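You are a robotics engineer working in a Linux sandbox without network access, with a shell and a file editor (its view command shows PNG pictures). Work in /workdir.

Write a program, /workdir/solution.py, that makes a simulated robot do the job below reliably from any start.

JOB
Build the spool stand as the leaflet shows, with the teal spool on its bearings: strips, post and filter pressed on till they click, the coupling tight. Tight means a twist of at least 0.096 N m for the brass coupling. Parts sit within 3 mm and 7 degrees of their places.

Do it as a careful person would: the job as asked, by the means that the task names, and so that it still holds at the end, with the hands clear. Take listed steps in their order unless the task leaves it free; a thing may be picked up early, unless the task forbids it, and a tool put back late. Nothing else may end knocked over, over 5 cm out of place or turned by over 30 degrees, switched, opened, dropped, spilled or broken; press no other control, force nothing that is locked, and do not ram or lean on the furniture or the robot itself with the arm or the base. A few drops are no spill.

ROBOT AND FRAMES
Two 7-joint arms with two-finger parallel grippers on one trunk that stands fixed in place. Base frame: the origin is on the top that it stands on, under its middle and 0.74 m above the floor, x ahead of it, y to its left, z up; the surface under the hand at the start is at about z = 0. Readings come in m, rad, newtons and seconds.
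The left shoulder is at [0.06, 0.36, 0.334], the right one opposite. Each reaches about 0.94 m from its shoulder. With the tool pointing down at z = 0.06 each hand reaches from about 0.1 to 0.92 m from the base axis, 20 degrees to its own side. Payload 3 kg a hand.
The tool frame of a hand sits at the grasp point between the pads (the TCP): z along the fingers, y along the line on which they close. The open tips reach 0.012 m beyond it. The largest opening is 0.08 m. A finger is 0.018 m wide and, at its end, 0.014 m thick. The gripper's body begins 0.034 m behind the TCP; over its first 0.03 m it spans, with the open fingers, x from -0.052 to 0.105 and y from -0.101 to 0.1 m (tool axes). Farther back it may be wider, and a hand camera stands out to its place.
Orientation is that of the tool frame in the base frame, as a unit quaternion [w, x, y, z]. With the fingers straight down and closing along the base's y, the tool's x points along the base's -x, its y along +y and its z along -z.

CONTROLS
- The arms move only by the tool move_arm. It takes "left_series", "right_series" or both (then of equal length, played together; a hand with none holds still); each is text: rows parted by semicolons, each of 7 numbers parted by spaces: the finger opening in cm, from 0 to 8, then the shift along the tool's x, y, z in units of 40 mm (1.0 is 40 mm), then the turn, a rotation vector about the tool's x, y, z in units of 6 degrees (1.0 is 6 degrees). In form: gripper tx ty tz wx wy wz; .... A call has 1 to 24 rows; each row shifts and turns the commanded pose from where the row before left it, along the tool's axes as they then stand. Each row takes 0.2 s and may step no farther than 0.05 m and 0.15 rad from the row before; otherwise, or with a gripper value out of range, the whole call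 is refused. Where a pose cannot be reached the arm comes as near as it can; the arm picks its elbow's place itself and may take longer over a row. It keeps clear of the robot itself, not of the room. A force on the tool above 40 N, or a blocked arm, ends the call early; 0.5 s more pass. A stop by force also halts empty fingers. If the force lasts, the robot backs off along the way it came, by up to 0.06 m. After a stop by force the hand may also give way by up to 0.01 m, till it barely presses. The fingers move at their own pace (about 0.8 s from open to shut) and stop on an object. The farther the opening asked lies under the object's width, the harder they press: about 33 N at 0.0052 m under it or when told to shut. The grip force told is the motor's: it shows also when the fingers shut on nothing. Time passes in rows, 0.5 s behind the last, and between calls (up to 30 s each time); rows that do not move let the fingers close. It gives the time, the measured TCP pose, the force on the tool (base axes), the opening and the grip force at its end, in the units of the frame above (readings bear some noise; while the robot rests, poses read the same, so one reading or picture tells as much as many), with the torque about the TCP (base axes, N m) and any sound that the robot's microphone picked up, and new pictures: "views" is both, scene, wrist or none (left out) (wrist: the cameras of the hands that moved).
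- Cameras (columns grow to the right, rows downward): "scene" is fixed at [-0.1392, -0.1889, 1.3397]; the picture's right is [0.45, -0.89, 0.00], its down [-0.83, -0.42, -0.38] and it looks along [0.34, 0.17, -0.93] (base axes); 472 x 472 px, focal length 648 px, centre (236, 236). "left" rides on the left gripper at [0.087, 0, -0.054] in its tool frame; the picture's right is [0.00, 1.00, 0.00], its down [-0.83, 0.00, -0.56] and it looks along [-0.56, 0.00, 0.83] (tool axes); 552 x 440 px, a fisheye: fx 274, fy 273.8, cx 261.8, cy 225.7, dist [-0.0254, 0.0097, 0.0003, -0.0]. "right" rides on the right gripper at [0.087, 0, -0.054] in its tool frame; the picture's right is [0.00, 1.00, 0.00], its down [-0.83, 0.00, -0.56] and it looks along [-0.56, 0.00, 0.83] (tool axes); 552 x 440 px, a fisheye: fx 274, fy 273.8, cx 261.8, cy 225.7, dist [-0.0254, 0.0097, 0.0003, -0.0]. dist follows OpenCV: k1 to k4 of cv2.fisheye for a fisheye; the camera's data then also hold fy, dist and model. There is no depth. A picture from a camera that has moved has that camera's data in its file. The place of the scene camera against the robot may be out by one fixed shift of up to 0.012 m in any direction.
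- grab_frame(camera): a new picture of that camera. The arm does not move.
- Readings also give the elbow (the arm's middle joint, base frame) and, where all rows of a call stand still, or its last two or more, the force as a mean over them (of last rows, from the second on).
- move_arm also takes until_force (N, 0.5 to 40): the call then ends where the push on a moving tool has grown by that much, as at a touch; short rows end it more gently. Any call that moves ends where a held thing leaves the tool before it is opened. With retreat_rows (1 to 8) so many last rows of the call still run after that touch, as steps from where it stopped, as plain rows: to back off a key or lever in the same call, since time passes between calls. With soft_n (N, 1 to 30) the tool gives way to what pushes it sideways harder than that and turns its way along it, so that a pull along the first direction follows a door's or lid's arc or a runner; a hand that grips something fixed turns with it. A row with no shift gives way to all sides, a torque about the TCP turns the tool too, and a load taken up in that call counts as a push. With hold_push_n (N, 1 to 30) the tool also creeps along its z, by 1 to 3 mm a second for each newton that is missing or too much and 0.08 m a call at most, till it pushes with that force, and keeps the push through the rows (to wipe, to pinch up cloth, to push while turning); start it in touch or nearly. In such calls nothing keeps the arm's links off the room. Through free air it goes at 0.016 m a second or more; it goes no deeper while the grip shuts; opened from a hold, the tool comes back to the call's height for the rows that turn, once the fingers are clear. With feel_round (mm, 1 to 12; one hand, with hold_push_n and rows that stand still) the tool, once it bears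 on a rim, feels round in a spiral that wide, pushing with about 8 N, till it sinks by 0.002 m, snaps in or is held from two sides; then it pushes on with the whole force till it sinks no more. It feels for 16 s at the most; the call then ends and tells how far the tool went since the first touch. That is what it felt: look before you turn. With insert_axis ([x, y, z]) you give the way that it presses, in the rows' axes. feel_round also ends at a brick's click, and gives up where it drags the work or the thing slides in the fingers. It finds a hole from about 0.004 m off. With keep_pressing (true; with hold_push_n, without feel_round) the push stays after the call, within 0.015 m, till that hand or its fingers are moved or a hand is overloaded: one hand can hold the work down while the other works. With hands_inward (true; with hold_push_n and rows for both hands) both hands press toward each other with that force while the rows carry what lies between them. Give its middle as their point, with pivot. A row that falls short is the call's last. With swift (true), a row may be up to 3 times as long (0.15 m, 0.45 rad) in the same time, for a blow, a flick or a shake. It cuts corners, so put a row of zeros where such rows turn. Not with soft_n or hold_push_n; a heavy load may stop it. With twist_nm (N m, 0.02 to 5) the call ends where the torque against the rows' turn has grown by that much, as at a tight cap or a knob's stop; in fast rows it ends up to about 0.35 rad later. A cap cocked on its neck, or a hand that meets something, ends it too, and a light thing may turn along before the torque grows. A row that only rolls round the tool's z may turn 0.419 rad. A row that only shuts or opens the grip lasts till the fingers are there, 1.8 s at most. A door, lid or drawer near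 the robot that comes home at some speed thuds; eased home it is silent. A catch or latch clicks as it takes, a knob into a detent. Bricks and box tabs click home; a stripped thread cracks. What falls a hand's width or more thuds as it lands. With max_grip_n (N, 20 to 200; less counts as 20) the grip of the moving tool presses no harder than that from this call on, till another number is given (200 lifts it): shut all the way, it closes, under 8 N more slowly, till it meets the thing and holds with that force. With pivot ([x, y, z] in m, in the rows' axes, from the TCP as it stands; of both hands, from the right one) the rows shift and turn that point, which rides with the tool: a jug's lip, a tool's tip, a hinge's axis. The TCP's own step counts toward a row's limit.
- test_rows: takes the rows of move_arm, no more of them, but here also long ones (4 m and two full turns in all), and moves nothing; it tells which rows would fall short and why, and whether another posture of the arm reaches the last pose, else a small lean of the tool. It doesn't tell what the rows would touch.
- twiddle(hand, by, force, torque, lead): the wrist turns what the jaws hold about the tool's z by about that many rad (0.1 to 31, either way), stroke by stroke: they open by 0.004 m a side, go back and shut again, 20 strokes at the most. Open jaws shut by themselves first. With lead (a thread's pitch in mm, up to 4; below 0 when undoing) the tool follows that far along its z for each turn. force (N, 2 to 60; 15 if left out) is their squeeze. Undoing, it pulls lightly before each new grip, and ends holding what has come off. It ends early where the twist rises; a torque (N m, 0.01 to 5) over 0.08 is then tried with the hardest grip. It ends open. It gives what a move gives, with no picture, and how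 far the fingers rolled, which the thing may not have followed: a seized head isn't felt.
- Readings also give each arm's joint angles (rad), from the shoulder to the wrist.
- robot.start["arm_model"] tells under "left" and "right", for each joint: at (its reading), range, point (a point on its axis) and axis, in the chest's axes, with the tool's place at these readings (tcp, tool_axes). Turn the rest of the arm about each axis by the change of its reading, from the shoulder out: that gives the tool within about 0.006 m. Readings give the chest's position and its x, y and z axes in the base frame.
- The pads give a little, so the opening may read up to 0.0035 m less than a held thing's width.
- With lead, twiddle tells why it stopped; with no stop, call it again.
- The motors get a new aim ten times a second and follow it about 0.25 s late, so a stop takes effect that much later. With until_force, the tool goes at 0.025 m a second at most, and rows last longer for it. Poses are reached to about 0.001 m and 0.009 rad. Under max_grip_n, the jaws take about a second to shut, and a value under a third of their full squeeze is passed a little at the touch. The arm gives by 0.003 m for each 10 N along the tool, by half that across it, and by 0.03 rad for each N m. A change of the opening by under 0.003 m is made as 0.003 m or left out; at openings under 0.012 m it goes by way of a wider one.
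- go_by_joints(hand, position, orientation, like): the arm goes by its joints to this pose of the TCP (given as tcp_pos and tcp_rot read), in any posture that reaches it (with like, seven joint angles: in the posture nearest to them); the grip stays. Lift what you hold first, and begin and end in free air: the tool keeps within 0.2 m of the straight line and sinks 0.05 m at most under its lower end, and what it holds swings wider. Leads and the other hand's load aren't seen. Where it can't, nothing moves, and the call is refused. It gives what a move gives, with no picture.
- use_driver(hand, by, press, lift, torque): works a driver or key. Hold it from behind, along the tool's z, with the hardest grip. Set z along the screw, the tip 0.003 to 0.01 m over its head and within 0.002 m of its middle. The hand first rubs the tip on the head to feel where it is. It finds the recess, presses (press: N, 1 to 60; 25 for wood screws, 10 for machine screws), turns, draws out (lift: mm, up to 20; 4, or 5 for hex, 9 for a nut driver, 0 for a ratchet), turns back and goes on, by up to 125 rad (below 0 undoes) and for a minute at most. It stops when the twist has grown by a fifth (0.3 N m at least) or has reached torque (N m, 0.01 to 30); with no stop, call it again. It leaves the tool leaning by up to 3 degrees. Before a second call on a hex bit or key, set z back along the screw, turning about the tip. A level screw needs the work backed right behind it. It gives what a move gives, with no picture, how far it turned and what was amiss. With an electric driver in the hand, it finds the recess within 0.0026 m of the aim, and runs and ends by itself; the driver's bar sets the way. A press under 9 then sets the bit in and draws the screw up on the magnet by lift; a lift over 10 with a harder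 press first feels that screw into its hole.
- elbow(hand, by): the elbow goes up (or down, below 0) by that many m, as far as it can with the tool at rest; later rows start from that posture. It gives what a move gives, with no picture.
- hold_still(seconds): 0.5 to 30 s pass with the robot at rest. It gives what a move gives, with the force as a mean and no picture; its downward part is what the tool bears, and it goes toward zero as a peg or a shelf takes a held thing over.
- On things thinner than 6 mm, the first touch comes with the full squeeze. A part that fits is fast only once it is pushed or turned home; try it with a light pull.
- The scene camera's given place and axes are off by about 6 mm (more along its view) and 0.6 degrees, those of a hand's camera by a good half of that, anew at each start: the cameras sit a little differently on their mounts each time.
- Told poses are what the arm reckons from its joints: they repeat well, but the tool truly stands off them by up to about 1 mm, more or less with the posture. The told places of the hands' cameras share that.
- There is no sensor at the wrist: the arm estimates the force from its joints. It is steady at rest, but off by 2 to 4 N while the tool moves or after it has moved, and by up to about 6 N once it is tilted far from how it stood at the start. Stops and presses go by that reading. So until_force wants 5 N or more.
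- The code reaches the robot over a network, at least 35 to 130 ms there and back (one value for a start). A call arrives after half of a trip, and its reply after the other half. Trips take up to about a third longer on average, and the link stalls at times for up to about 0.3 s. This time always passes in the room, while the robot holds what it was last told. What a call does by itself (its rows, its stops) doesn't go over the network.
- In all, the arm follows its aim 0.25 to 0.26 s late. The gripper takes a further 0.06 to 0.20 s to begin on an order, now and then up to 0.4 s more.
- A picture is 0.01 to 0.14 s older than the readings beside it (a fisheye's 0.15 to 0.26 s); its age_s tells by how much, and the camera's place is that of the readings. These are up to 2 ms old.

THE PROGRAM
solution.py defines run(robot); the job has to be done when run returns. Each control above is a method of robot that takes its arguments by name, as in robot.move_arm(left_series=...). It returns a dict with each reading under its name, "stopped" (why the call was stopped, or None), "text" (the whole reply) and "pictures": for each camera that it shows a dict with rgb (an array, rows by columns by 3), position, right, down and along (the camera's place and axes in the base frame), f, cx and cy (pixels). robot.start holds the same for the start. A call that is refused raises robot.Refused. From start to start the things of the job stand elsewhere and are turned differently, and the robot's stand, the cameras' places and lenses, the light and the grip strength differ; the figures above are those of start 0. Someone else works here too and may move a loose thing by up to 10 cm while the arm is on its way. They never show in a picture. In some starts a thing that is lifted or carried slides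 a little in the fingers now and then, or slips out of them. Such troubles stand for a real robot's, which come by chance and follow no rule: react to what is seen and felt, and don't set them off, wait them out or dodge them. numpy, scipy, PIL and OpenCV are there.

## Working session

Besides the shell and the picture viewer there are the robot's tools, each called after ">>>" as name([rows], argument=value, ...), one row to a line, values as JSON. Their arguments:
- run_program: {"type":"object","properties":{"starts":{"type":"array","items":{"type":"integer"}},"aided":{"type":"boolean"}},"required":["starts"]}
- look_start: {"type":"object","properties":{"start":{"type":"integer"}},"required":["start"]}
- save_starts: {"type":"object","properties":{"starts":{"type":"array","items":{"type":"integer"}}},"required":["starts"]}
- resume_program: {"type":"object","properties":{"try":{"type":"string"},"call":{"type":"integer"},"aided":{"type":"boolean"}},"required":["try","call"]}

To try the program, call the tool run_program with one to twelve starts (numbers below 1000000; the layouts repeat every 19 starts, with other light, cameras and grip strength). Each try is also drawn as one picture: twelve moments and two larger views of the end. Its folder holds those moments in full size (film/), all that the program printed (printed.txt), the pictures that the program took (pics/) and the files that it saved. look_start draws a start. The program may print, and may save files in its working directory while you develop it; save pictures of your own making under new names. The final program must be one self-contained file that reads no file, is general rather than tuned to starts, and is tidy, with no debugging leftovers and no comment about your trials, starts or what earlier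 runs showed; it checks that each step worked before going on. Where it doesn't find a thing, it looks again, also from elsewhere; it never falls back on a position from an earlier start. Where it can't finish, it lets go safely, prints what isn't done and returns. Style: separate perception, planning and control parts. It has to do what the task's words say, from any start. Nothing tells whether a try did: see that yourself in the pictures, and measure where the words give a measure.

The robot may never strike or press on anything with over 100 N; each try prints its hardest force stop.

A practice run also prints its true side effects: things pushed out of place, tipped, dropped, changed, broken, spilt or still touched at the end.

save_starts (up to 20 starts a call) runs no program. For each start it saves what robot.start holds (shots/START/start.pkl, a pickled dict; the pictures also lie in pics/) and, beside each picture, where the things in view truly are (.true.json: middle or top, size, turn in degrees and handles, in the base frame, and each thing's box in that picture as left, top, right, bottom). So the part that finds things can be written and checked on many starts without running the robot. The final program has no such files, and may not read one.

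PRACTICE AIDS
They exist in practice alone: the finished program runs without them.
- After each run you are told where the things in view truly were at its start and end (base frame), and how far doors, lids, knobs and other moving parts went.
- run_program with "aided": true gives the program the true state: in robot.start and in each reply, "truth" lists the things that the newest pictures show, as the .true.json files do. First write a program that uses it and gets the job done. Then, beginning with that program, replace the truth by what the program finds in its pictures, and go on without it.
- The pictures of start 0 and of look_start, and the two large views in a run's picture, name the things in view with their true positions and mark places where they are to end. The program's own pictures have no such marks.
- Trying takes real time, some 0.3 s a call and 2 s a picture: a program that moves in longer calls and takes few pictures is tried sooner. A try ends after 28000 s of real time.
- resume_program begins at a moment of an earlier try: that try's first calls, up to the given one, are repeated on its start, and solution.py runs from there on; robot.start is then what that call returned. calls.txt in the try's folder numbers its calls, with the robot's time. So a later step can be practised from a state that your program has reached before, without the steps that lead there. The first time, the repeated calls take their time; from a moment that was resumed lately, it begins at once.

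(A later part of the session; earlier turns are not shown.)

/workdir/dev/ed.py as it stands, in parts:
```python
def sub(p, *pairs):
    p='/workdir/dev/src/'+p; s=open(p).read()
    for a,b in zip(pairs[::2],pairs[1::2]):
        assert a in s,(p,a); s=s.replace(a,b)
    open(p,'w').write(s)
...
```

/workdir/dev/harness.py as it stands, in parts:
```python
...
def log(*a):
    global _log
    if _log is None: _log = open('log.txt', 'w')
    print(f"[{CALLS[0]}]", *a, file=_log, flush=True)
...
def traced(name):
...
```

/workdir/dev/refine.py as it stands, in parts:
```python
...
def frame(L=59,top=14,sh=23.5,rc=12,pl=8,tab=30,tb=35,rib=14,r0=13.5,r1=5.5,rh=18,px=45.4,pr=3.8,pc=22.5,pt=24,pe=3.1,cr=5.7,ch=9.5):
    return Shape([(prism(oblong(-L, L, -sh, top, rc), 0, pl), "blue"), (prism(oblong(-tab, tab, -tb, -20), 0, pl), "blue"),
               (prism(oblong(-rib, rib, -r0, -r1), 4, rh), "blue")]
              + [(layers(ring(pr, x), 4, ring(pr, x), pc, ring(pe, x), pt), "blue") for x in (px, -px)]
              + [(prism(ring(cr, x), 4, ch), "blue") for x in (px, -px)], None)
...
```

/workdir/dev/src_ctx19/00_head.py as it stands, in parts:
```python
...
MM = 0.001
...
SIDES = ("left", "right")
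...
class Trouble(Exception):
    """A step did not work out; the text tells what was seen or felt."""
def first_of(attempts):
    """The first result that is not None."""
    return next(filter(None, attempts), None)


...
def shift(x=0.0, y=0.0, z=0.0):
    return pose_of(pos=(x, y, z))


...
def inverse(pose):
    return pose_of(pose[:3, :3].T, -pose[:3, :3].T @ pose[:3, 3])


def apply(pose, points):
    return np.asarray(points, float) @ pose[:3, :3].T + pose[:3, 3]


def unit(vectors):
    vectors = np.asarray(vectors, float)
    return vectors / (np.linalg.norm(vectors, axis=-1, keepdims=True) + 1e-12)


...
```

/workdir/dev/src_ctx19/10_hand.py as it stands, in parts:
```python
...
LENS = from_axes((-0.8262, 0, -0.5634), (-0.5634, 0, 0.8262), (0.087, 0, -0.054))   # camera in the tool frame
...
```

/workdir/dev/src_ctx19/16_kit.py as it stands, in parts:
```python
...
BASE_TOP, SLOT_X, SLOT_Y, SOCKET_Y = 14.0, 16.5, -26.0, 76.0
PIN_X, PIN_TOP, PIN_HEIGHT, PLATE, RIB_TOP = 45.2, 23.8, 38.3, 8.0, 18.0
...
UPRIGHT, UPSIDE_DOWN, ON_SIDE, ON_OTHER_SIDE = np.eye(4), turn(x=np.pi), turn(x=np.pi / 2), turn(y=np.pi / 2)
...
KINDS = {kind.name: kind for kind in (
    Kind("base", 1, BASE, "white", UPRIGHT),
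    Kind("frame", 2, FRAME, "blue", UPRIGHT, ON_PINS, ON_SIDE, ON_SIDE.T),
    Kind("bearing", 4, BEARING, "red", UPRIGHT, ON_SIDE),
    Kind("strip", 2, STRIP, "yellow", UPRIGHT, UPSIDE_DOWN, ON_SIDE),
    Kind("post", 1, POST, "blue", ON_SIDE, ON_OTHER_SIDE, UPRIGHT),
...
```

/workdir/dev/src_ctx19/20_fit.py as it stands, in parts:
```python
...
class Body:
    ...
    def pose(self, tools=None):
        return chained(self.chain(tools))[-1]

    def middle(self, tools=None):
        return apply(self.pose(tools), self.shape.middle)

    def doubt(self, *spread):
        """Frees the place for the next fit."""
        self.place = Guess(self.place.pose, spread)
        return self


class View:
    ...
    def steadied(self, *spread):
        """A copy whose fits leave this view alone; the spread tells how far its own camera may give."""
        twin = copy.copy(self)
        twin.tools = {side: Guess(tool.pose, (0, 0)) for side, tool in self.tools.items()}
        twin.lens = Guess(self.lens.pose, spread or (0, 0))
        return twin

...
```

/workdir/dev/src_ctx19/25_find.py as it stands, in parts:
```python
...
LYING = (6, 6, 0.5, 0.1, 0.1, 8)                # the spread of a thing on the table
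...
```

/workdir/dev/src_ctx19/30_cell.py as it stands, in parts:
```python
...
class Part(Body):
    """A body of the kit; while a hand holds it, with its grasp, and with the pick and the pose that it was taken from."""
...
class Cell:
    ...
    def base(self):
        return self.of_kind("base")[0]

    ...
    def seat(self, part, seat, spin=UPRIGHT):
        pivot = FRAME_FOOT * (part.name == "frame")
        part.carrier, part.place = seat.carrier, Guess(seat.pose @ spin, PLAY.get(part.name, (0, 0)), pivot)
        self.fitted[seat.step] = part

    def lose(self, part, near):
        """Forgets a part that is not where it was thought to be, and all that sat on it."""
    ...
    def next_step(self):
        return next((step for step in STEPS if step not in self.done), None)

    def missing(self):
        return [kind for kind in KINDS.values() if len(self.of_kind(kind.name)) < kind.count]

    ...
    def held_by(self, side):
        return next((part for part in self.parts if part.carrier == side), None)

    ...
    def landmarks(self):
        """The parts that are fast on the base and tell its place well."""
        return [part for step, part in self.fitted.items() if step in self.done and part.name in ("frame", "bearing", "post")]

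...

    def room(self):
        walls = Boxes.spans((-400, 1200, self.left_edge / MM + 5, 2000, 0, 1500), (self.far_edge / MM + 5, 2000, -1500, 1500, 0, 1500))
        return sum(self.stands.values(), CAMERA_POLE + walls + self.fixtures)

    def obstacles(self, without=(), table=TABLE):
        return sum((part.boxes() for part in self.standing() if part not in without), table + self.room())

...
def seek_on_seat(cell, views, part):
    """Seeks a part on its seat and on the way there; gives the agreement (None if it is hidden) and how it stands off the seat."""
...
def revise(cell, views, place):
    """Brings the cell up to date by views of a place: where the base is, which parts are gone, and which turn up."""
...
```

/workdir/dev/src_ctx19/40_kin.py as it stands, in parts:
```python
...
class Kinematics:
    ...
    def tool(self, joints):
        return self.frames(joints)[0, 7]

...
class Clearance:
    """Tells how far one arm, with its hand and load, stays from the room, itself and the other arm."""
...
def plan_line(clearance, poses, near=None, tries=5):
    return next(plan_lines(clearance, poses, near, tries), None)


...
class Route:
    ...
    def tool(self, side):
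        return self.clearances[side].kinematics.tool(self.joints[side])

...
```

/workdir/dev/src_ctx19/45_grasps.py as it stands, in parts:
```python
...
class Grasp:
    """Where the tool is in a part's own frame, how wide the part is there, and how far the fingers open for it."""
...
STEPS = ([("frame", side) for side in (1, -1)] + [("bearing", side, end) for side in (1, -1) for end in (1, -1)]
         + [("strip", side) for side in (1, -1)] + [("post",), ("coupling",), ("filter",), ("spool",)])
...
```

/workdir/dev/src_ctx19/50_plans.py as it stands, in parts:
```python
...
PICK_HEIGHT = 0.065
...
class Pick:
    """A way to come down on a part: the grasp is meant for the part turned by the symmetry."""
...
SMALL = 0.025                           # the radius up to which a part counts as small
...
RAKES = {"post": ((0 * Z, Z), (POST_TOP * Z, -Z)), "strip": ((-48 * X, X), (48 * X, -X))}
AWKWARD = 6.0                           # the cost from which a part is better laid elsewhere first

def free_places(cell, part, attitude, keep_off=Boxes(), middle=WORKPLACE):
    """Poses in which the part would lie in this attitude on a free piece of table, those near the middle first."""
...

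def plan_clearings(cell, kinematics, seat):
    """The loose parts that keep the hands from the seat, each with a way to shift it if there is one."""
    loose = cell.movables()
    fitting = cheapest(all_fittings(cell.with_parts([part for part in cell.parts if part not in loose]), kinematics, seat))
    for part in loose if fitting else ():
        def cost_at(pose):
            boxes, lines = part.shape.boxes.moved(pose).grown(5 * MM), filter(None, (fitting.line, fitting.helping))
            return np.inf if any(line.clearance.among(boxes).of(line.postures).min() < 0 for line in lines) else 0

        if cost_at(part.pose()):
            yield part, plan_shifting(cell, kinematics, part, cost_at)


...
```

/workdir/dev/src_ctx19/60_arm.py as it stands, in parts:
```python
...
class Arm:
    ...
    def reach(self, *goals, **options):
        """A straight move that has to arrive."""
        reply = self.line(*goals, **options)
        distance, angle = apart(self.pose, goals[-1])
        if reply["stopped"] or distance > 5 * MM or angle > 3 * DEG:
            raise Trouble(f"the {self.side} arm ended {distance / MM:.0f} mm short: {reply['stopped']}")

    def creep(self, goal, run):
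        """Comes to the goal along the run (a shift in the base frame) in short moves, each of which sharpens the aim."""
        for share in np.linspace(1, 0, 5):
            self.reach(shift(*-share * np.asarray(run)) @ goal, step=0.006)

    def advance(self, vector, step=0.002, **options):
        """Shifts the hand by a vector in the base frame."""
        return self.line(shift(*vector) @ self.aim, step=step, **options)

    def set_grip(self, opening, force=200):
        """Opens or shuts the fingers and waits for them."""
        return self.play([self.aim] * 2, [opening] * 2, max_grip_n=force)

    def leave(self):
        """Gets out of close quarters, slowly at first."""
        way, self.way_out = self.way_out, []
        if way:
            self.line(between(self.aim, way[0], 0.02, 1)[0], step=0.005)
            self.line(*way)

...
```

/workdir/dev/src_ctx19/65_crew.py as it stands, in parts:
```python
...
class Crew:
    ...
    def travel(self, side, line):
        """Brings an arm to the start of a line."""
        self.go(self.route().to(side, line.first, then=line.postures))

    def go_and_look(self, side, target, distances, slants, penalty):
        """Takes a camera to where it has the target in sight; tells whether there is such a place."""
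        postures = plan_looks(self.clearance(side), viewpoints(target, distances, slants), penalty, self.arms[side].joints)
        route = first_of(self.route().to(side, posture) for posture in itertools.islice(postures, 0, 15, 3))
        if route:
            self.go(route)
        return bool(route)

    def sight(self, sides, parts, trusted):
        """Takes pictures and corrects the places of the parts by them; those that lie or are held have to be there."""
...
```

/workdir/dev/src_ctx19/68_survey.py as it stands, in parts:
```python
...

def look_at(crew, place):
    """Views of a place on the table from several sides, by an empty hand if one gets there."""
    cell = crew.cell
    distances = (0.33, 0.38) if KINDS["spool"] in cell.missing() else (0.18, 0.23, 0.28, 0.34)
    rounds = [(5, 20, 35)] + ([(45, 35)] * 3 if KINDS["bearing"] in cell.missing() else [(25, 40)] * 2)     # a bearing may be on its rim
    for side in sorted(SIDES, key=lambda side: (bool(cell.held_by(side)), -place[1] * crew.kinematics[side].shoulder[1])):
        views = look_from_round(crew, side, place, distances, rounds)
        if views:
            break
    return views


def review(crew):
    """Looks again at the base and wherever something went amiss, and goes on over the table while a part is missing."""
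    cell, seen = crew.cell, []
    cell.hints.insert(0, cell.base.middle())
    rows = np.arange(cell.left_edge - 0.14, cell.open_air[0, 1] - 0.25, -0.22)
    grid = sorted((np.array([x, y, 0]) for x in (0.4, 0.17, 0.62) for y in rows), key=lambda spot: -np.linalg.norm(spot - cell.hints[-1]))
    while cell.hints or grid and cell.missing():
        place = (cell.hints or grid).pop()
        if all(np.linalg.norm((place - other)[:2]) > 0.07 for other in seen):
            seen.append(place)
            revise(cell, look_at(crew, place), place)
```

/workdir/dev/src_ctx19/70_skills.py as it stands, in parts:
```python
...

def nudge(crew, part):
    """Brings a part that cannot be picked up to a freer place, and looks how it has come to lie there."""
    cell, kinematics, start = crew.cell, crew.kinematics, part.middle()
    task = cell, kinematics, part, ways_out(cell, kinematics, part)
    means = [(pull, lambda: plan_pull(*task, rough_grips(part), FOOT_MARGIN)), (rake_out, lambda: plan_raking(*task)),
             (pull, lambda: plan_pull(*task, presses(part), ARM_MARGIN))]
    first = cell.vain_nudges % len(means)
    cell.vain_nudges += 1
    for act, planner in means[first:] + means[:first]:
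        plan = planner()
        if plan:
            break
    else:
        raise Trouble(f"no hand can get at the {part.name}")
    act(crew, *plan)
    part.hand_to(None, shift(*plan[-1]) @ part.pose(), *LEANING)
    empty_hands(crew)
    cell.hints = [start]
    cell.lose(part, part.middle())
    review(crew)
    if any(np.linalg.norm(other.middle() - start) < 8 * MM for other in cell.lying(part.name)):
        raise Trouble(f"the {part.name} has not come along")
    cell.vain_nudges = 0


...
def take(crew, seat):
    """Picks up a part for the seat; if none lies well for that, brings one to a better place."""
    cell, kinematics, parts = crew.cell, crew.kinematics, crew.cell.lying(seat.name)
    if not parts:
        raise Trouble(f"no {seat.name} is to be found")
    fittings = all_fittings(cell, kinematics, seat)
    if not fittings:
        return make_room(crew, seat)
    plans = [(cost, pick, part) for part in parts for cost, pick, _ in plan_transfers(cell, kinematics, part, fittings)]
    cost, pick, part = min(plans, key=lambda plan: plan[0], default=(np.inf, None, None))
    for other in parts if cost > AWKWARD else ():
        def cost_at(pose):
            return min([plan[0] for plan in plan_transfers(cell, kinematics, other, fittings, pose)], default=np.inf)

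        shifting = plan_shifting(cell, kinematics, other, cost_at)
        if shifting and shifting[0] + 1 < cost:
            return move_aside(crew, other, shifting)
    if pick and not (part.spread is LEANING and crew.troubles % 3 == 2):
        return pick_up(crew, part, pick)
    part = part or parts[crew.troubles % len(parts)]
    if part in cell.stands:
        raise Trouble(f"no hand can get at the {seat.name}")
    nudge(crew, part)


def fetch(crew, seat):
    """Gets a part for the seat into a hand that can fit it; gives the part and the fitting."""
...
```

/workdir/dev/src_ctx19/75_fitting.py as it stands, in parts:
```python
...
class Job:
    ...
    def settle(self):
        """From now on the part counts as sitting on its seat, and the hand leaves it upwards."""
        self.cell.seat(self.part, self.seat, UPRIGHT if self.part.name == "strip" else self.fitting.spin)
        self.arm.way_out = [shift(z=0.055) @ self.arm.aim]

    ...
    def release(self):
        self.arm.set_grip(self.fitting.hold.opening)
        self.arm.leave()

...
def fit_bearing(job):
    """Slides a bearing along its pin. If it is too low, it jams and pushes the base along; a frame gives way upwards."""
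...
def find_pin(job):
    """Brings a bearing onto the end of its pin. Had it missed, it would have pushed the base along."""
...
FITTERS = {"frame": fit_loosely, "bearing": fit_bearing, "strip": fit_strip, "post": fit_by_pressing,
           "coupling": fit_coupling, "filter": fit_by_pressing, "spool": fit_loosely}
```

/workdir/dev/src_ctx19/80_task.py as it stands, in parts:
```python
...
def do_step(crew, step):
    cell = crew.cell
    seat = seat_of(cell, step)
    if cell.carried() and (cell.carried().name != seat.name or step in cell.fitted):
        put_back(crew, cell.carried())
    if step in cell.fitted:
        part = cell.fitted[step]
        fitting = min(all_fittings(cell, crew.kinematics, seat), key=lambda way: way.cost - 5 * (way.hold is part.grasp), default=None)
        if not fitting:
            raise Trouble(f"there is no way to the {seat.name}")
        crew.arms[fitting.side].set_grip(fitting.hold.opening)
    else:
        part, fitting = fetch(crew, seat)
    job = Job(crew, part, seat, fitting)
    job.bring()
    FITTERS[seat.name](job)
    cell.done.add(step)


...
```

```bash
cd /workdir; cat > /tmp/e.py <<'EOF'
exec(open('dev/ed.py').read())
# --- the bearings are checked before a strip goes on
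sub('68_survey.py', '''def look_at(crew, place):
''', '''def lookers(crew, place):
    """The hands in the order in which they are sent to look at a place: an empty one first, and else the nearer."""
    return sorted(SIDES, key=lambda side: (bool(crew.cell.held_by(side)), -place[1] * crew.kinematics[side].shoulder[1]))


def look_at(crew, place):
''')
sub('68_survey.py', '''    for side in sorted(SIDES, key=lambda side: (bool(cell.held_by(side)), -place[1] * crew.kinematics[side].shoulder[1])):
''', '''    for side in lookers(crew, place):
''')
sub('68_survey.py', '''            revise(cell, look_at(crew, place), place)
''', '''            revise(cell, look_at(crew, place), place)


def flank_views(crew, frame):
    """Views of a frame's outer face, by one hand after the other."""
    def penalty(tool):
        return -12 * unit((tool @ LENS)[:3, 3] - target) @ outward

    cell, target, outward = crew.cell, apply(frame.pose(), (0, 0, RIB_TOP * MM)), frame.pose()[:3, 2]
    for side in lookers(crew, target + 0.15 * outward):
        if crew.go_and_look(side, target, (0.15, 0.19, 0.24), (45, 55, 65), penalty):
            views = crew.sight([side], [cell.base.doubt(*LYING), *cell.landmarks()], side)
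            yield [view.steadied(0.7, 0.1) for view in views]


def check_bearings(crew, frame):
    """Looks whether the bearings of a frame without its strip are still on their pins."""
    cell, gone = crew.cell, []
    bearings = [part for part in cell.parts if part.carrier is frame]
    for views in itertools.accumulate(flank_views(crew, frame)):
        scores = [seek_on_seat(cell, views, bearing)[0] for bearing in bearings]
        gone = [bearing for bearing, score in zip(bearings, scores) if score is not None and score < 0.4]
        if not gone and None not in scores:
            break
    for bearing in gone:
        cell.lose(bearing, bearing.middle())
    if gone:
        raise Trouble("a bearing has come off its pin")
''')
sub('80_task.py', '''    else:
        part, fitting = fetch(crew, seat)
''', '''    else:
        for side in (-1, 1):
            if seat.name == "strip" and ("strip", side) not in cell.fitted:
                check_bearings(crew, cell.fitted["frame", side])
        part, fitting = fetch(crew, seat)
''')
# --- feeling between the frames
sub('30_cell.py', '''    def room(self):
''', '''    def has_gap(self):
        """Whether both frames are in the base, so that a small part can be caught between them."""
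        return all(("frame", side) in self.fitted for side in (1, -1))

    def in_gap(self, part):
        x, y, _ = apply(inverse(self.base.pose()), part.middle()) / MM
        return self.has_gap() and abs(x) < SLOT_X and abs(y - SLOT_Y) < PIN_X + 5

    def room(self):
''')
sub('50_plans.py', '''def plan_clearings(''', '''def plan_fishing(cell, kinematics, kind, along):
    """How to reach between the frames, with the fingers open along the gap, and on to a free place: (pick, goal), or None."""
    def plans(place):
        for side, camera in itertools.product(SIDES, (X, -X)):
            grasp = Grasp((0, along, BASE_TOP + 2), -Z, camera, 72)
            start = cell.base.pose() @ grasp.pose
            goal = shift(*(place - start)[:2, 3], -BASE_TOP * MM) @ start
            line = plan_line(Clearance(kinematics[side], grasp.opening, things), [up @ start, start, up @ start, up @ goal, goal])
            if line:
                yield Pick(side, grasp, UPRIGHT, line), goal

    things, up = cell.obstacles(), shift(z=PICK_HEIGHT)
    places = itertools.islice(free_places(cell, Part(kind, UPRIGHT), UPRIGHT), 0, 480, 8)
    return first_of(min(plans(place), key=lambda plan: plan[0].cost, default=None) for place in places)


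def plan_clearings(''')
sub('50_plans.py', '''AWKWARD = 6.0 ''', '''GAP_PLACES = (-6, -44)                  # where along the base, in mm, the open fingers go down to cover the gap between the frames
AWKWARD = 6.0 ''')
sub('70_skills.py', '''def nudge(crew, part):
    """Brings a part that cannot be picked up to a freer place, and looks how it has come to lie there."""
    cell, kinematics, start = crew.cell, crew.kinematics, part.middle()
''', '''def feel_in_gap(crew, pick):
    """Shuts the fingers between the frames; tells whether they have come out with something."""
    cell, arm = crew.cell, crew.arms[pick.side]
    arm.set_grip(pick.grasp.opening)
    crew.travel(pick.side, pick.line)
    crew.sight([pick.side], [cell.base.doubt(*LYING), *cell.landmarks()], pick.side)
    goal = cell.base.pose() @ pick.grasp.pose
    arm.way_out = [shift(z=PICK_HEIGHT) @ goal]
    arm.creep(shift(z=0.042) @ goal, (0, 0, -0.008))
    with contextlib.suppress(Trouble):
        arm.reach(goal, step=0.003, until_force=6)
        arm.set_grip(0)
        arm.reach(*arm.way_out, step=0.004)
        return True
    arm.set_grip(arm.opening + 12 * MM)
    arm.leave()
    return False


def fish(crew, kind):
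    """Feels for a small part between the frames, where it is too dark to see well, and sets it on the open table."""
    cell = crew.cell
    for along in GAP_PLACES if kind.shape.radius < SMALL and cell.has_gap() else ():
        pick, goal = plan_fishing(cell, crew.kinematics, kind, along) or (None, None)
        if pick and feel_in_gap(crew, pick):
            arm, cell.hints = crew.arms[pick.side], [goal[:3, 3] * (1, 1, 0)]
            arm.way_out = [shift(z=PICK_HEIGHT) @ goal]
            arm.reach(*arm.way_out, shift(z=0.02) @ goal)
            arm.line(goal, step=0.003, until_force=6)
            arm.set_grip(arm.opening + 12 * MM)
            arm.leave()
            return review(crew)
    raise Trouble(f"no {kind.name} is to be found")


def nudge(crew, part):
    """Brings a part that cannot be picked up to a freer place, and looks how it has come to lie there."""
    cell, kinematics, start = crew.cell, crew.kinematics, part.middle()
    if part.shape.radius < SMALL and cell.in_gap(part):
        cell.lose(part, start)
        return fish(crew, part.kind)
''')
sub('70_skills.py', '''        raise Trouble(f"no {seat.name} is to be found")
    fittings''', '''        return fish(crew, KINDS[seat.name])
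    fittings''')
EOF
python3 /tmp/e.py; python3 dev/build.py dev/harness.py; python3 -c "
exec(open('dev/load.py').read())
print({k:round(v.shape.radius,4) for k,v in KINDS.items()})"; grep -n "def first_of" -A4 dev/src/00_head.py; grep -n "def plan_line(" -A5 dev/src/40_kin.py; cat dev/build.py; cat dev/x_bear.py | head -40
```

```text
{'base': np.float64(0.105), 'frame': np.float64(0.0618), 'bearing': np.float64(0.0115), 'strip': np.float64(0.0592), 'post': np.float64(0.0418), 'coupling': np.float64(0.0155), 'filter': np.float64(0.0178), 'spool': np.float64(0.0848)}
28:def first_of(attempts):
29-    """The first result that is not None."""
30-    return next(filter(None, attempts), None)
31-
32-
255:def plan_line(clearance, poses, near=None, tries=5):
256-    return next(plan_lines(clearance, poses, near, tries), None)
257-
258-
259-def plan_together(lines, helping):
260-    """Of lines for one arm and lines for the other, the easiest two that leave each other room: (cost, line, line) or None."""
import sys,glob
src=''.join(open(f).read() for f in sorted(glob.glob('/workdir/dev/src/*.py')))
for f in sys.argv[1:]: src+='\n'+open(f).read()
open('/workdir/solution.py','w').write(src.rstrip()+'\n')
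def snap(crew,name):
    r=crew.link.robot.grab_frame(camera='scene'); pickle.dump((r['pictures']['scene'],{s:a.joints for s,a in crew.arms.items()}),open(f'scene_{name}.pkl','wb'))
def fit_bearing(job):
    arm=job.arm; snap(job.crew,'a')
    arm.reach(job.tool(0, 30, 19), step=0.012); job.sight(); res=[]
    for mode,dx,dy in [(0,0,0),(1,0,0),(0,0,-1),(0,1,0),(0,-1,0),(0,0,1),(1,0,-1.2),(1,1.2,0),(1,-1.2,0),(1,0,1.2),(0,0,-1.8),(1,0,0),(0,0,0)]:
        outward=job.seat.carrier.pose()[:3, 2]
        arm.reach(job.tool(z=22), step=0.01); job.sight(); job.sight()
        pin=job.seat.at()[:3,3]; F=job.seat.carrier.pose()
        if mode==0:
            arm.creep(job.tool(dx,dy,15.8), -0.006 * outward)
            arm.advance(-0.0065 * outward, step=0.001)
        else:
            arm.creep(job.tool(dx,dy,15.8), -0.006 * outward)
            a=arm.aim; t=np.linspace(0,1,37)[1:]; r=1.2*np.minimum(1,np.minimum(t*8,(1-t)*8))
            arm.play([shift(*F[:3,:3]@np.array([ri*np.cos(ti*6*np.pi),ri*np.sin(ti*6*np.pi),-6.5*ti])*MM)@a for ri,ti in zip(r,t)])
        at=F[:3,:3].T@(arm.pose-job.tool())[:3,3]/MM
        job.sight(); d=F[:3,:3].T@(pin-job.seat.at()[:3,3])/MM
        print(mode,dx,dy,'hand',at.round(1),'pin moved',d.round(1))
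        arm.advance(0.012 * outward)
    snap(job.crew,'b')
    raise SystemError('end')
FITTERS['bearing']=fit_bearing
```

```bash
cd /workdir; cat > dev/x_gap.py <<'EOF'
# ---- inject drops between the frames, and a bearing off its pin ----
MAX_TROUBLES = 40
_g = np.random.default_rng(int(time.time())); DONE = set(); OFF = STEPS[2 + _g.integers(4)]
def _fb(job):
    arm, step, cell = job.arm, job.seat.step, job.cell
    if step not in DONE and step in (STEPS[2], STEPS[5]) and job.holds_part:
        DONE.add(step)
        p = np.array([_g.uniform(-7, 7), _g.uniform(-65, 10), 68]) * MM
        now = arm.aim @ inverse(job.grasp); move = apply(cell.base.pose(), p) - now[:3, 3]
        arm.reach(shift(*move[:2], max(move[2], 0) + 0.012) @ arm.aim, shift(*move) @ arm.aim, step=0.01)
        log('INJECT gap', p / MM); print('inject gap', np.round(p / MM))
        arm.set_grip(0.034); arm.way_out = []; arm.advance((0, 0, 0.04), step=0.01); arm.set_grip(0)
    if step == OFF and 'off' not in DONE and job.holds_part:
        DONE.add('off'); find_pin(job); arm.reach(job.tool(0, 0, 26), step=0.005); job.settle(); job.release(); print('inject off', step); return
    fit_bearing(job)
FITTERS['bearing'] = _fb
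def review(crew):
    cell, seen = crew.cell, []
    cell.hints.insert(0, cell.base.middle())
    grid = [] if crew.troubles < 3 else [cell.base.middle() * (1, 1, 0) + (x, y, 0) for x in (0.12, -0.12) for y in (0.15, -0.15)]
    while cell.hints or grid and cell.missing():
        place = (cell.hints or grid).pop()
        if all(np.linalg.norm((place - other)[:2]) > 0.07 for other in seen):
            seen.append(place)
            revise(cell, look_at(crew, place), place)
for _n in 'review fish feel_in_gap check_bearings'.split(): traced(_n)
_seek = seek_on_seat
def seek_on_seat(cell, views, part):
    r = _seek(cell, views, part)
    import inspect
    if inspect.stack()[1].function in ('check_bearings', '<listcomp>'): log('   seek', r[0], np.round(r[1][:3] / MM, 1))
    return r
_dns = do_next_step
def do_next_step(crew):
    if crew.cell.next_step() == ('post',): raise SystemError('enough')
    _dns(crew)
EOF
python3 dev/build.py dev/harness.py dev/x_gap.py
```

```text
(no output)
```

>>> run_program(starts=[138,139,17,9])

```text
start 138: the program ran to its end; ended at 1633 s after 1263 calls; force stops 0; side effects: none; picture: runs/095_start138/film.png
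truly, at the start (base frame, m): white stand base middle [0.395, -0.046, 0.007], turned 90.0 degrees; blue side frame middle [0.301, 0.091, 0.012], turned -137.0 degrees; blue side frame middle [0.391, 0.301, 0.012], turned 57.0 degrees; ball bearing middle [0.263, -0.137, 0.015], turned -116.0 degrees; ball bearing middle [0.301, -0.155, 0.015], turned -116.0 degrees; ball bearing middle [0.339, -0.173, 0.015], turned -116.0 degrees; ball bearing middle [0.377, -0.192, 0.015], turned -116.0 degrees; teal filament spool middle [0.381, -0.283, 0.084], turned 6.0 degrees; yellow cover strip middle [0.426, 0.109, 0.005], turned -90.0 degrees; yellow cover strip middle [0.488, 0.083, 0.005], turned -86.0 degrees; blue guide post middle [0.207, 0.325, 0.01], turned -177.0 degrees; brass coupling middle [0.584, 0.279, 0.009], turned 122.0 degrees; pink dust filter middle [0.115, 0.198, 0.011], turned 176.0 degrees; grey spool chock middle [0.381, -0.283, 0.011], turned -84.0 degrees; grey bearing holder middle [0.32, -0.164, 0.008], turned -116.0 degrees; leaflet middle [0.634, -0.02, 0.133], turned -90.0 degrees
truly, at the end (base frame, m): white stand base middle [0.356, -0.02, 0.007], turned 88.0 degrees; blue side frame middle [0.382, -0.046, 0.027], turned -2.0 degrees; blue side frame middle [0.383, 0.004, 0.027], turned 178.0 degrees; ball bearing middle [0.428, 0.006, 0.037], turned -178.0 degrees; ball bearing middle [0.426, -0.051, 0.037], turned -3.0 degrees; ball bearing middle [0.337, -0.048, 0.037], turned -1.0 degrees; ball bearing middle [0.338, 0.009, 0.037], turned 0.0 degrees; teal filament spool middle [0.381, -0.283, 0.084], turned 6.0 degrees; yellow cover strip middle [0.384, 0.016, 0.037], turned -2.0 degrees; yellow cover strip middle [0.381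, -0.058, 0.037], turned -2.0 degrees; blue guide post middle [0.207, 0.325, 0.01], turned -177.0 degrees; brass coupling middle [0.584, 0.279, 0.009], turned 122.0 degrees; pink dust filter middle [0.115, 0.198, 0.011], turned 176.0 degrees; grey bearing holder middle [0.32, -0.164, 0.008], turned -116.0 degrees; leaflet middle [0.634, -0.02, 0.133], turned -90.0 degrees; grey spool chock middle [0.381, -0.283, 0.011], turned -84.0 degrees
inject gap [-7. -3. 68.]
Trouble: the right hand is shut and empty.
inject off ('bearing', 1, 1)
Trouble: the bearing is not where it should be.
Trouble: no bearing is to be found.
Trouble: the left arm ended 19 mm short: None.
Trouble: the left arm ended 7 mm short: None.
Trouble: the left arm ended 11 mm short: None.
Trouble: the left arm ended 10 mm short: None.
Trouble: the left arm ended 8 mm short: None.
Trouble: the left hand is shut and empty.
crashed: SystemError('enough')
done 8 calls 1256

start 139: the program ran to its end; ended at 1656 s after 1246 calls; force stops 0; side effects: none; picture: runs/095_start139/film.png
truly, at the start (base frame, m): white stand base middle [0.356, -0.013, 0.007], turned -99.0 degrees; blue side frame middle [0.194, 0.147, 0.012], turned -14.0 degrees; blue side frame middle [0.203, 0.346, 0.012], turned 62.0 degrees; ball bearing middle [0.371, -0.137, 0.015], turned -121.0 degrees; ball bearing middle [0.408, -0.158, 0.015], turned -121.0 degrees; ball bearing middle [0.444, -0.179, 0.015], turned -121.0 degrees; ball bearing middle [0.48, -0.201, 0.015], turned -121.0 degrees; teal filament spool middle [0.393, -0.302, 0.084], turned -27.0 degrees; yellow cover strip middle [0.42, 0.136, 0.005], turned -83.0 degrees; yellow cover strip middle [0.499, 0.065, 0.005], turned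 -99.0 degrees; blue guide post middle [0.339, 0.219, 0.01], turned -45.0 degrees; brass coupling middle [0.474, 0.244, 0.009], turned 49.0 degrees; pink dust filter middle [0.41, 0.248, 0.011], turned -70.0 degrees; grey bearing holder middle [0.426, -0.169, 0.008], turned -121.0 degrees; grey spool chock middle [0.393, -0.302, 0.011], turned -117.0 degrees; leaflet middle [0.634, -0.02, 0.133], turned -90.0 degrees
truly, at the end (base frame, m): white stand base middle [0.359, -0.015, 0.007], turned -99.0 degrees; blue side frame middle [0.329, -0.036, 0.027], turned -9.0 degrees; blue side frame middle [0.337, 0.014, 0.027], turned 171.0 degrees; ball bearing middle [0.285, -0.032, 0.037], turned 173.0 degrees; ball bearing middle [0.382, 0.009, 0.037], turned 169.0 degrees; ball bearing middle [0.374, -0.046, 0.037], turned -13.0 degrees; ball bearing middle [0.293, 0.024, 0.037], turned -8.0 degrees; teal filament spool middle [0.393, -0.302, 0.084], turned -27.0 degrees; yellow cover strip middle [0.328, -0.047, 0.037], turned -9.0 degrees; yellow cover strip middle [0.339, 0.025, 0.037], turned 171.0 degrees; blue guide post middle [0.339, 0.219, 0.01], turned -45.0 degrees; brass coupling middle [0.474, 0.244, 0.009], turned 49.0 degrees; pink dust filter middle [0.41, 0.248, 0.011], turned -70.0 degrees; grey bearing holder middle [0.426, -0.169, 0.008], turned -121.0 degrees; leaflet middle [0.634, -0.02, 0.133], turned -90.0 degrees; grey spool chock middle [0.393, -0.302, 0.011], turned -117.0 degrees
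inject gap [-7. -3. 68.]
Trouble: the right hand is shut and empty.
inject off ('bearing', 1, 1)
inject gap [ -6. -58.  68.]
Trouble: the left hand is shut and empty.
crashed: SystemError('enough')
done 8 calls 1246

start 17: the program ran to its end; ended at 2426 s after 1709 calls; force stops 0; side effects: none; picture: runs/095_start17/film.png
truly, at the start (base frame, m): white stand base middle [0.336, 0.353, 0.007], turned 102.0 degrees; blue side frame middle [0.217, 0.5, 0.012], turned 6.0 degrees; blue side frame middle [0.352, 0.504, 0.012], turned -86.0 degrees; ball bearing middle [0.227, 0.215, 0.015], turned -92.0 degrees; ball bearing middle [0.269, 0.214, 0.015], turned -92.0 degrees; ball bearing middle [0.311, 0.213, 0.015], turned -92.0 degrees; ball bearing middle [0.353, 0.211, 0.015], turned -92.0 degrees; teal filament spool middle [0.386, 0.109, 0.084], turned -15.0 degrees; yellow cover strip middle [0.421, 0.514, 0.005], turned -94.0 degrees; yellow cover strip middle [0.477, 0.52, 0.005], turned -85.0 degrees; blue guide post middle [0.529, 0.686, 0.01], turned -166.0 degrees; brass coupling middle [0.176, 0.301, 0.009], turned -136.0 degrees; pink dust filter middle [0.17, 0.702, 0.011], turned -75.0 degrees; leaflet middle [0.626, 0.409, 0.133], turned -89.0 degrees; blue radio module middle [0.425, 0.005, 0.007], turned -90.0 degrees; leaflet middle [0.634, -0.22, 0.133], turned -90.0 degrees
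truly, at the end (base frame, m): white stand base middle [0.345, 0.374, 0.007], turned 123.0 degrees; blue side frame middle [0.38, 0.367, 0.027], turned 33.0 degrees; blue side frame middle [0.353, 0.41, 0.027], turned -147.0 degrees; ball bearing middle [0.313, 0.388, 0.037], turned 29.0 degrees; ball bearing middle [0.389, 0.437, 0.037], turned 8.0 degrees; ball bearing middle [0.42, 0.389, 0.037], turned -144.0 degrees; ball bearing middle [0.344, 0.341, 0.037], turned -150.0 degrees; teal filament spool middle [0.386, 0.109, 0.084], turned -15.0 degrees; yellow cover strip middle [0.347, 0.419, 0.037], turned 33.0 degrees; yellow cover strip middle [0.386, 0.358, 0.037], turned -147.0 degrees; blue guide post middle [0.529, 0.686, 0.01], turned -166.0 degrees; brass coupling middle [0.256, 0.151, 0.009], turned -153.0 degrees; grey bearing holder middle [0.29, 0.213, 0.008], turned -92.0 degrees; leaflet middle [0.626, 0.409, 0.133], turned -89.0 degrees; grey spool chock middle [0.386, 0.109, 0.011], turned -105.0 degrees; green motor driver middle [0.365, 0.005, 0.011], turned -90.0 degrees
Trouble: the arms find no free way.
inject gap [-7. -3. 68.]
Trouble: the left hand is shut and empty.
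inject off ('bearing', 1, 1)
Trouble: the stand has changed.
Trouble: the bearing is not where it should be.
Trouble: the right arm ended 30 mm short: None.
Trouble: the bearing does not sit right.
Trouble: the base is not where it should be.
Trouble: the base is not where it should be.
crashed: SystemError('enough')
done 8 calls 1705

start 9: the program ran to its end; ended at 2449 s after 1811 calls; force stops 0; side effects: none; picture: runs/095_start9/film.png
truly, at the start (base frame, m): white stand base middle [0.181, 0.113, 0.007], turned -46.0 degrees; blue side frame middle [0.47, 0.411, 0.012], turned -97.0 degrees; blue side frame middle [0.388, 0.027, 0.012], turned 112.0 degrees; ball bearing middle [0.211, -0.115, 0.015], turned -91.0 degrees; ball bearing middle [0.253, -0.116, 0.015], turned -91.0 degrees; ball bearing middle [0.295, -0.117, 0.015], turned -91.0 degrees; ball bearing middle [0.337, -0.118, 0.015], turned -91.0 degrees; teal filament spool middle [0.346, -0.196, 0.084], turned 9.0 degrees; yellow cover strip middle [0.362, 0.18, 0.005], turned -109.0 degrees; yellow cover strip middle [0.437, 0.242, 0.005], turned -88.0 degrees; blue guide post middle [0.279, 0.317, 0.01], turned -92.0 degrees; brass coupling middle [0.173, 0.366, 0.009], turned 52.0 degrees; pink dust filter middle [0.294, 0.252, 0.011], turned -22.0 degrees; leaflet middle [0.573, 0.075, 0.133], turned -91.0 degrees; grey spool chock middle [0.346, -0.196, 0.011], turned -81.0 degrees; grey bearing holder middle [0.274, -0.116, 0.008], turned -91.0 degrees
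truly, at the end (base frame, m): white stand base middle [0.301, 0.122, 0.007], turned -61.0 degrees; blue side frame middle [0.291, 0.087, 0.027], turned 29.0 degrees; blue side frame middle [0.266, 0.131, 0.027], turned -151.0 degrees; ball bearing middle [0.305, 0.155, 0.037], turned 33.0 degrees; ball bearing middle [0.332, 0.106, 0.037], turned -154.0 degrees; ball bearing middle [0.253, 0.063, 0.037], turned 29.0 degrees; ball bearing middle [0.225, 0.113, 0.037], turned 28.0 degrees; teal filament spool middle [0.346, -0.196, 0.084], turned 9.0 degrees; yellow cover strip middle [0.296, 0.077, 0.037], turned 29.0 degrees; yellow cover strip middle [0.261, 0.141, 0.037], turned -151.0 degrees; blue guide post middle [0.279, 0.318, 0.01], turned -92.0 degrees; brass coupling middle [0.175, 0.173, 0.009], turned 19.0 degrees; pink dust filter middle [0.294, 0.252, 0.011], turned -22.0 degrees; leaflet middle [0.573, 0.075, 0.133], turned -91.0 degrees; grey bearing holder middle [0.274, -0.116, 0.008], turned -91.0 degrees; grey spool chock middle [0.346, -0.196, 0.011], turned -81.0 degrees
Trouble: the pictures of the base do not agree.
inject gap [ -3. -26.  68.]
Trouble: the left hand is shut and empty.
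inject off ('bearing', -1, 1)
Trouble: the stand has changed.
Trouble: the bearing is not where it should be.
Trouble: no bearing is to be found.
Trouble: no bearing is to be found.
Trouble: the left arm ended 29 mm short: None.
crashed: SystemError('enough')
done 8 calls 1809
```

```bash
cd /workdir; for s in 138 139 17 9; do echo == $s; grep -E "INJECT|TROUBLE|>> (fish|feel|check|nudge|do_step|rake|lay)|seek|LOSE|enter .*(bearing)" runs/095_start$s/log.txt | cut -c1-190 | sed -n '7,200p'; done
```

```text
== 138
[202] >> do_step ('bearing', 1, 1)
[257] INJECT gap [-6.537 -2.978 68.   ]
[260] TROUBLE the right hand is shut and empty @ check_grip:2207<play:2224<set_grip:2250<_fb:3366<do_step:3142
[260] LOSE bearing [ 0.363 -0.016  0.112]
[306] >> do_step ('bearing', 1, 1)
[385] >> do_step ('bearing', 1, -1)
[469] >> do_step ('bearing', -1, 1)
[560] >> do_step ('bearing', -1, -1)
[560] >> fish bearing
[560] >> feel_in_gap left tilt0.0 c0.1
[598] enter bearing mid [0.338 0.046 0.003] up [0. 0. 1.] 
[622] TROUBLE the bearing is not where it should be @ sight:2383<come_down:2527<pick_up:2538
[638] LOSE bearing [ 0.342 -0.002  0.038]
[659] >> do_step ('bearing', 1, 1)
[739] >> do_step ('bearing', -1, -1)
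[739] >> fish bearing
[739] >> feel_in_gap left tilt0.0 c0.1
[759] >> feel_in_gap left tilt0.0 c0.1
[774] TROUBLE no bearing is to be found @ fish:2653
[792] enter bearing mid [0.319 0.083 0.011] up [ 0.  1. -0.] 
[792] >> do_step ('bearing', -1, -1)
[820] TROUBLE the left arm ended 19 mm short: None @ reach:2237<_fb:3364<do_step:3142
[821] TROUBLE the left arm ended 7 mm short: None @ reach:2237<go:2359<go_and_look:2372<look_from_round:2410<look_at:2460
[822] TROUBLE the left arm ended 11 mm short: None @ reach:2237<go:2359<go_and_look:2372<look_from_round:2410<look_at:2460
[823] TROUBLE the left arm ended 10 mm short: None @ reach:2237<go:2359<go_and_look:2372<look_from_round:2410<look_at:2460
[824] TROUBLE the left arm ended 8 mm short: None @ reach:2237<go:2359<go_and_look:2372<look_from_round:2410<look_at:2460
[841] >> lay bearing 
[853] >> do_step ('bearing', -1, -1)
[871] TROUBLE the left hand is shut and empty @ check_grip:2207<take_posture:2275<swing:2288<go:2361<bring:2871<_brought:3327<do_step:3141
[871] LOSE bearing [ 0.286 -0.002  0.163]
[893] enter bearing mid [0.3   0.003 0.017] up [-0. -0.  1.] 
[923] >> do_step ('bearing', -1, -1)
[1020] >> do_step ('strip', 1)
[1020] >> check_bearings frame
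[1024]    seek None [0. 0. 0.]
[1024]    seek 0.9523809523809523 [-0.  -0.2  0.4]
[1032]    seek 0.8333333333333334 [ 0.1 -0.7  0.2]
[1032]    seek 0.9473684210526315 [-0.  -0.7  0.4]
[1032] >> check_bearings frame
[1038]    seek 0.7391304347826086 [-0.1 -0.2  0.2]
[1038]    seek 1.0 [ 0.  -0.7  0.3]
[1128] >> do_step ('strip', -1)
[1128] >> check_bearings frame
[1139]    seek None [0. 0. 0.]
[1139]    seek 0.9166666666666666 [-0.  -0.3  0.5]
[1147]    seek 0.9230769230769231 [ 0.2 -0.3  0.3]
[1147]    seek 0.9387755102040817 [ 0.1 -0.4  0.5]
== 139
[187] >> do_step ('bearing', 1, 1)
[243] INJECT gap [-6.537 -2.978 68.   ]
[246] TROUBLE the right hand is shut and empty @ check_grip:2207<play:2224<set_grip:2250<_fb:3366<do_step:3142
[246] LOSE bearing [ 0.354 -0.015  0.111]
[288] enter bearing mid [ 0.265 -0.007  0.025] up [-0.  1. -0.] 
[305] >> do_step ('bearing', 1, 1)
[380] >> do_step ('bearing', 1, -1)
[464] >> do_step ('bearing', -1, 1)
[485] >> lay bearing 
[574] >> do_step ('bearing', -1, -1)
[574] >> nudge bearing
[588] LOSE bearing [0.209 0.05  0.025]
[632] enter bearing mid [ 0.365 -0.081  0.004] up [-0.  0.  1.] 
[702] INJECT gap [ -5.594 -58.261  68.   ]
[705] TROUBLE the left hand is shut and empty @ check_grip:2207<play:2224<set_grip:2250<_fb:3366<do_step:3142
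[705] LOSE bearing [0.301 0.009 0.112]
[727] LOSE bearing [ 0.373 -0.042  0.038]
[727] enter bearing mid [0.249 0.013 0.011] up [0.03 0.99 0.13] LEANS
[752] >> do_step ('bearing', 1, 1)
[752] >> nudge bearing
[764] LOSE bearing [ 0.203 -0.006  0.011]
[784] enter bearing mid [ 0.208 -0.008  0.003] up [-0. -0.  1.] 
[888] >> do_step ('bearing', -1, -1)
[888] >> fish bearing
[888] >> feel_in_gap left tilt0.0 c0.1
[906] >> feel_in_gap left tilt0.0 c0.1
[942] enter bearing mid [0.319 0.094 0.011] up [0. 1. 0.] 
[1026] >> do_step ('strip', 1)
[1026] >> check_bearings frame
[1036]    seek 0.8846153846153846 [ 0.1 -0.2  0.1]
[1036]    seek 0.8214285714285714 [-0.  -0.6  0.2]
[1036] >> check_bearings frame
[1044]    seek 0.926829268292683 [-0.1 -0.5  0.3]
[1044]    seek 0.8857142857142857 [ 0.1 -0.3  0.3]
[1134] >> do_step ('strip', -1)
[1134] >> check_bearings frame
[1141]    seek 0.875 [ 0.1 -0.3  0.2]
[1141]    seek 0.9642857142857143 [-0.  -0.6  0.4]
== 17
[160] >> lay coupling 
[176] >> do_step ('frame', 1)
[250] >> do_step ('frame', -1)
[251] TROUBLE the arms find no free way @ go:2356<travel:2365<come_down:2523<pick_up:2538
[286] >> do_step ('frame', -1)
[302] >> lay frame 
[381] >> do_step ('bearing', 1, 1)
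[447] INJECT gap [-6.537 -2.978 68.   ]
[450] TROUBLE the left hand is shut and empty @ check_grip:2207<play:2224<set_grip:2250<_fb:3366<do_step:3142
[450] LOSE bearing [0.341 0.352 0.112]
[494] >> do_step ('bearing', 1, 1)
[579] >> do_step ('bearing', 1, -1)
[667] >> do_step ('bearing', -1, 1)
[752] >> do_step ('bearing', -1, -1)
[752] >> fish bearing
[752] >> feel_in_gap right tilt0.0 c0.3
[803] enter bearing mid [0.204 0.141 0.011] up [ 0.  1. -0.] 
[817] LOSE bearing [0.313 0.366 0.038]
[817] enter bearing mid [0.295 0.401 0.004] up [-0. -0.  1.] 
[817] TROUBLE the stand has changed @ fetch:2809<do_step:3139
[833] >> do_step ('bearing', 1, 1)
[849] >> lay bearing 
[875] TROUBLE the bearing is not where it should be @ sight:2383<come_down:2527<pick_up:2538
[898] LOSE bearing [0.201 0.091 0.004]
[898] enter bearing mid [0.135 0.121 0.003] up [0. 0. 1.] 
[914] >> do_step ('bearing', 1, 1)
[1004] >> do_step ('bearing', -1, -1)
[1004] >> nudge bearing
[1020] LOSE bearing [0.216 0.114 0.011]
[1047] enter bearing mid [0.215 0.113 0.011] up [-0.  1. -0.] 
[1061] >> nudge bearing
[1072] LOSE bearing [0.215 0.083 0.011]
[1103] enter bearing mid [0.215 0.083 0.011] up [ 0.  1. -0.] 
[1121] >> nudge bearing
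[1131] LOSE bearing [0.204 0.055 0.011]
[1159] enter bearing mid [0.205 0.056 0.011] up [-0.  1.  0.] 
[1205] TROUBLE the right arm ended 30 mm short: None @ reach:2237<_fb:3364<do_step:3142
[1244] >> do_step ('bearing', -1, -1)
[1296] TROUBLE the bearing does not sit right @ verify:2950<fit_bearing:2973<_fb:3369<do_step:3142
[1332] >> lay strip 
[1364] TROUBLE the base is not where it should be @ sight:2383<slide:2580
[1384] >> do_step ('bearing', -1, -1)
[1398] TROUBLE the base is not where it should be @ sight:2383<sight:2883<bring:2875<_brought:3327<do_step:3141
[1418] >> do_step ('bearing', -1, -1)
[1448] >> do_step ('strip', 1)
[1448] >> check_bearings frame
[1452]    seek 1.0 [ 0.1 -0.5  0.3]
[1452]    seek None [0. 0. 0.]
[1461]    seek 1.0 [ 0.  -0.6  0.2]
[1461]    seek 0.9666666666666667 [-0.  -0.   0.4]
[1461] >> check_bearings frame
[1465]    seek 0.8157894736842105 [-0.1 -0.3  0.3]
[1465]    seek None [0. 0. 0.]
[1474]    seek 0.8157894736842105 [-0.  -0.2  0.2]
[1474]    seek 0.8235294117647058 [ 0.1 -0.1  0.2]
[1570] >> do_step ('strip', -1)
[1570] >> check_bearings frame
[1580]    seek 0.9285714285714286 [ 0.2 -0.3  0.2]
[1580]    seek 0.8333333333333334 [-0.1 -0.7  0.4]
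== 9
[166] >> nudge coupling
[166] >> rake_out post left tilt40 c0.8   
[191] >> lay post 
[200] LOSE coupling [0.173 0.286 0.009]
[231] >> nudge coupling
[231] >> rake_out post right tilt-28 c0.3   
[258] >> lay post 
[270] LOSE coupling [0.172 0.171 0.009]
[310] >> do_step ('frame', 1)
[392] >> do_step ('frame', -1)
[463] >> do_step ('bearing', 1, 1)
[519] INJECT gap [ -3.228 -26.393  68.   ]
[522] TROUBLE the left hand is shut and empty @ check_grip:2207<play:2224<set_grip:2250<_fb:3366<do_step:3142
[522] LOSE bearing [0.28  0.1   0.112]
[565] >> do_step ('bearing', 1, 1)
[652] >> do_step ('bearing', 1, -1)
[734] >> do_step ('bearing', -1, 1)
[816] >> do_step ('bearing', -1, -1)
[816] >> fish bearing
[816] >> feel_in_gap right tilt0.0 c0.1
[885] LOSE bearing [0.226 0.109 0.038]
[907] TROUBLE the stand has changed @ fetch:2809<do_step:3139
[968] enter bearing mid [0.209 0.154 0.003] up [ 0. -0.  1.] 
[968] >> do_step ('bearing', -1, 1)
[985] >> lay bearing 
[996] TROUBLE the bearing is not where it should be @ sight:2383<lay:2565
[1018] LOSE bearing [0.372 0.055 0.004]
[1018] enter bearing mid [0.385 0.053 0.011] up [-0.  1. -0.] 
[1037] LOSE bearing [0.385 0.052 0.011]
[1037] >> do_step ('bearing', -1, 1)
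[1037] >> fish bearing
[1037] >> feel_in_gap right tilt0.0 c0.8
[1055] >> feel_in_gap right tilt0.0 c1.1
[1070] TROUBLE no bearing is to be found @ fish:2653
[1112] enter bearing mid [0.385 0.052 0.011] up [0. 1. 0.] 
[1212] >> do_step ('bearing', -1, 1)
[1212] >> nudge bearing
[1225] LOSE bearing [0.355 0.054 0.011]
[1243] enter bearing mid [0.358 0.056 0.011] up [-0.  1.  0.] 
[1417] >> do_step ('bearing', -1, -1)
[1417] >> fish bearing
[1417] >> feel_in_gap right tilt0.0 c0.1
[1435] >> feel_in_gap right tilt0.0 c0.1
[1451] TROUBLE no bearing is to be found @ fish:2653
[1474] enter bearing mid [0.351 0.064 0.011] up [-0.  1.  0.] 
[1487] >> do_step ('bearing', -1, -1)
[1518] TROUBLE the left arm ended 29 mm short: None @ reach:2237<_fb:3364<do_step:3142
[1545] >> do_step ('bearing', -1, -1)
[1583] >> do_step ('strip', 1)
[1583] >> check_bearings frame
[1592]    seek 0.9210526315789473 [ 0.1 -0.1  0.2]
[1592]    seek 0.7428571428571429 [-0.  -0.1  0.4]
[1592] >> check_bearings frame
[1602]    seek 0.75 [-0.  -0.3  0.2]
[1602]    seek 0.8 [ 0.  -0.5  0.3]
[1690] >> do_step ('strip', -1)
[1690] >> check_bearings frame
[1700]    seek 0.9117647058823529 [ 0.  -0.2  0.2]
[1700]    seek 0.9259259259259259 [-0.1 -0.4  0.3]
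```

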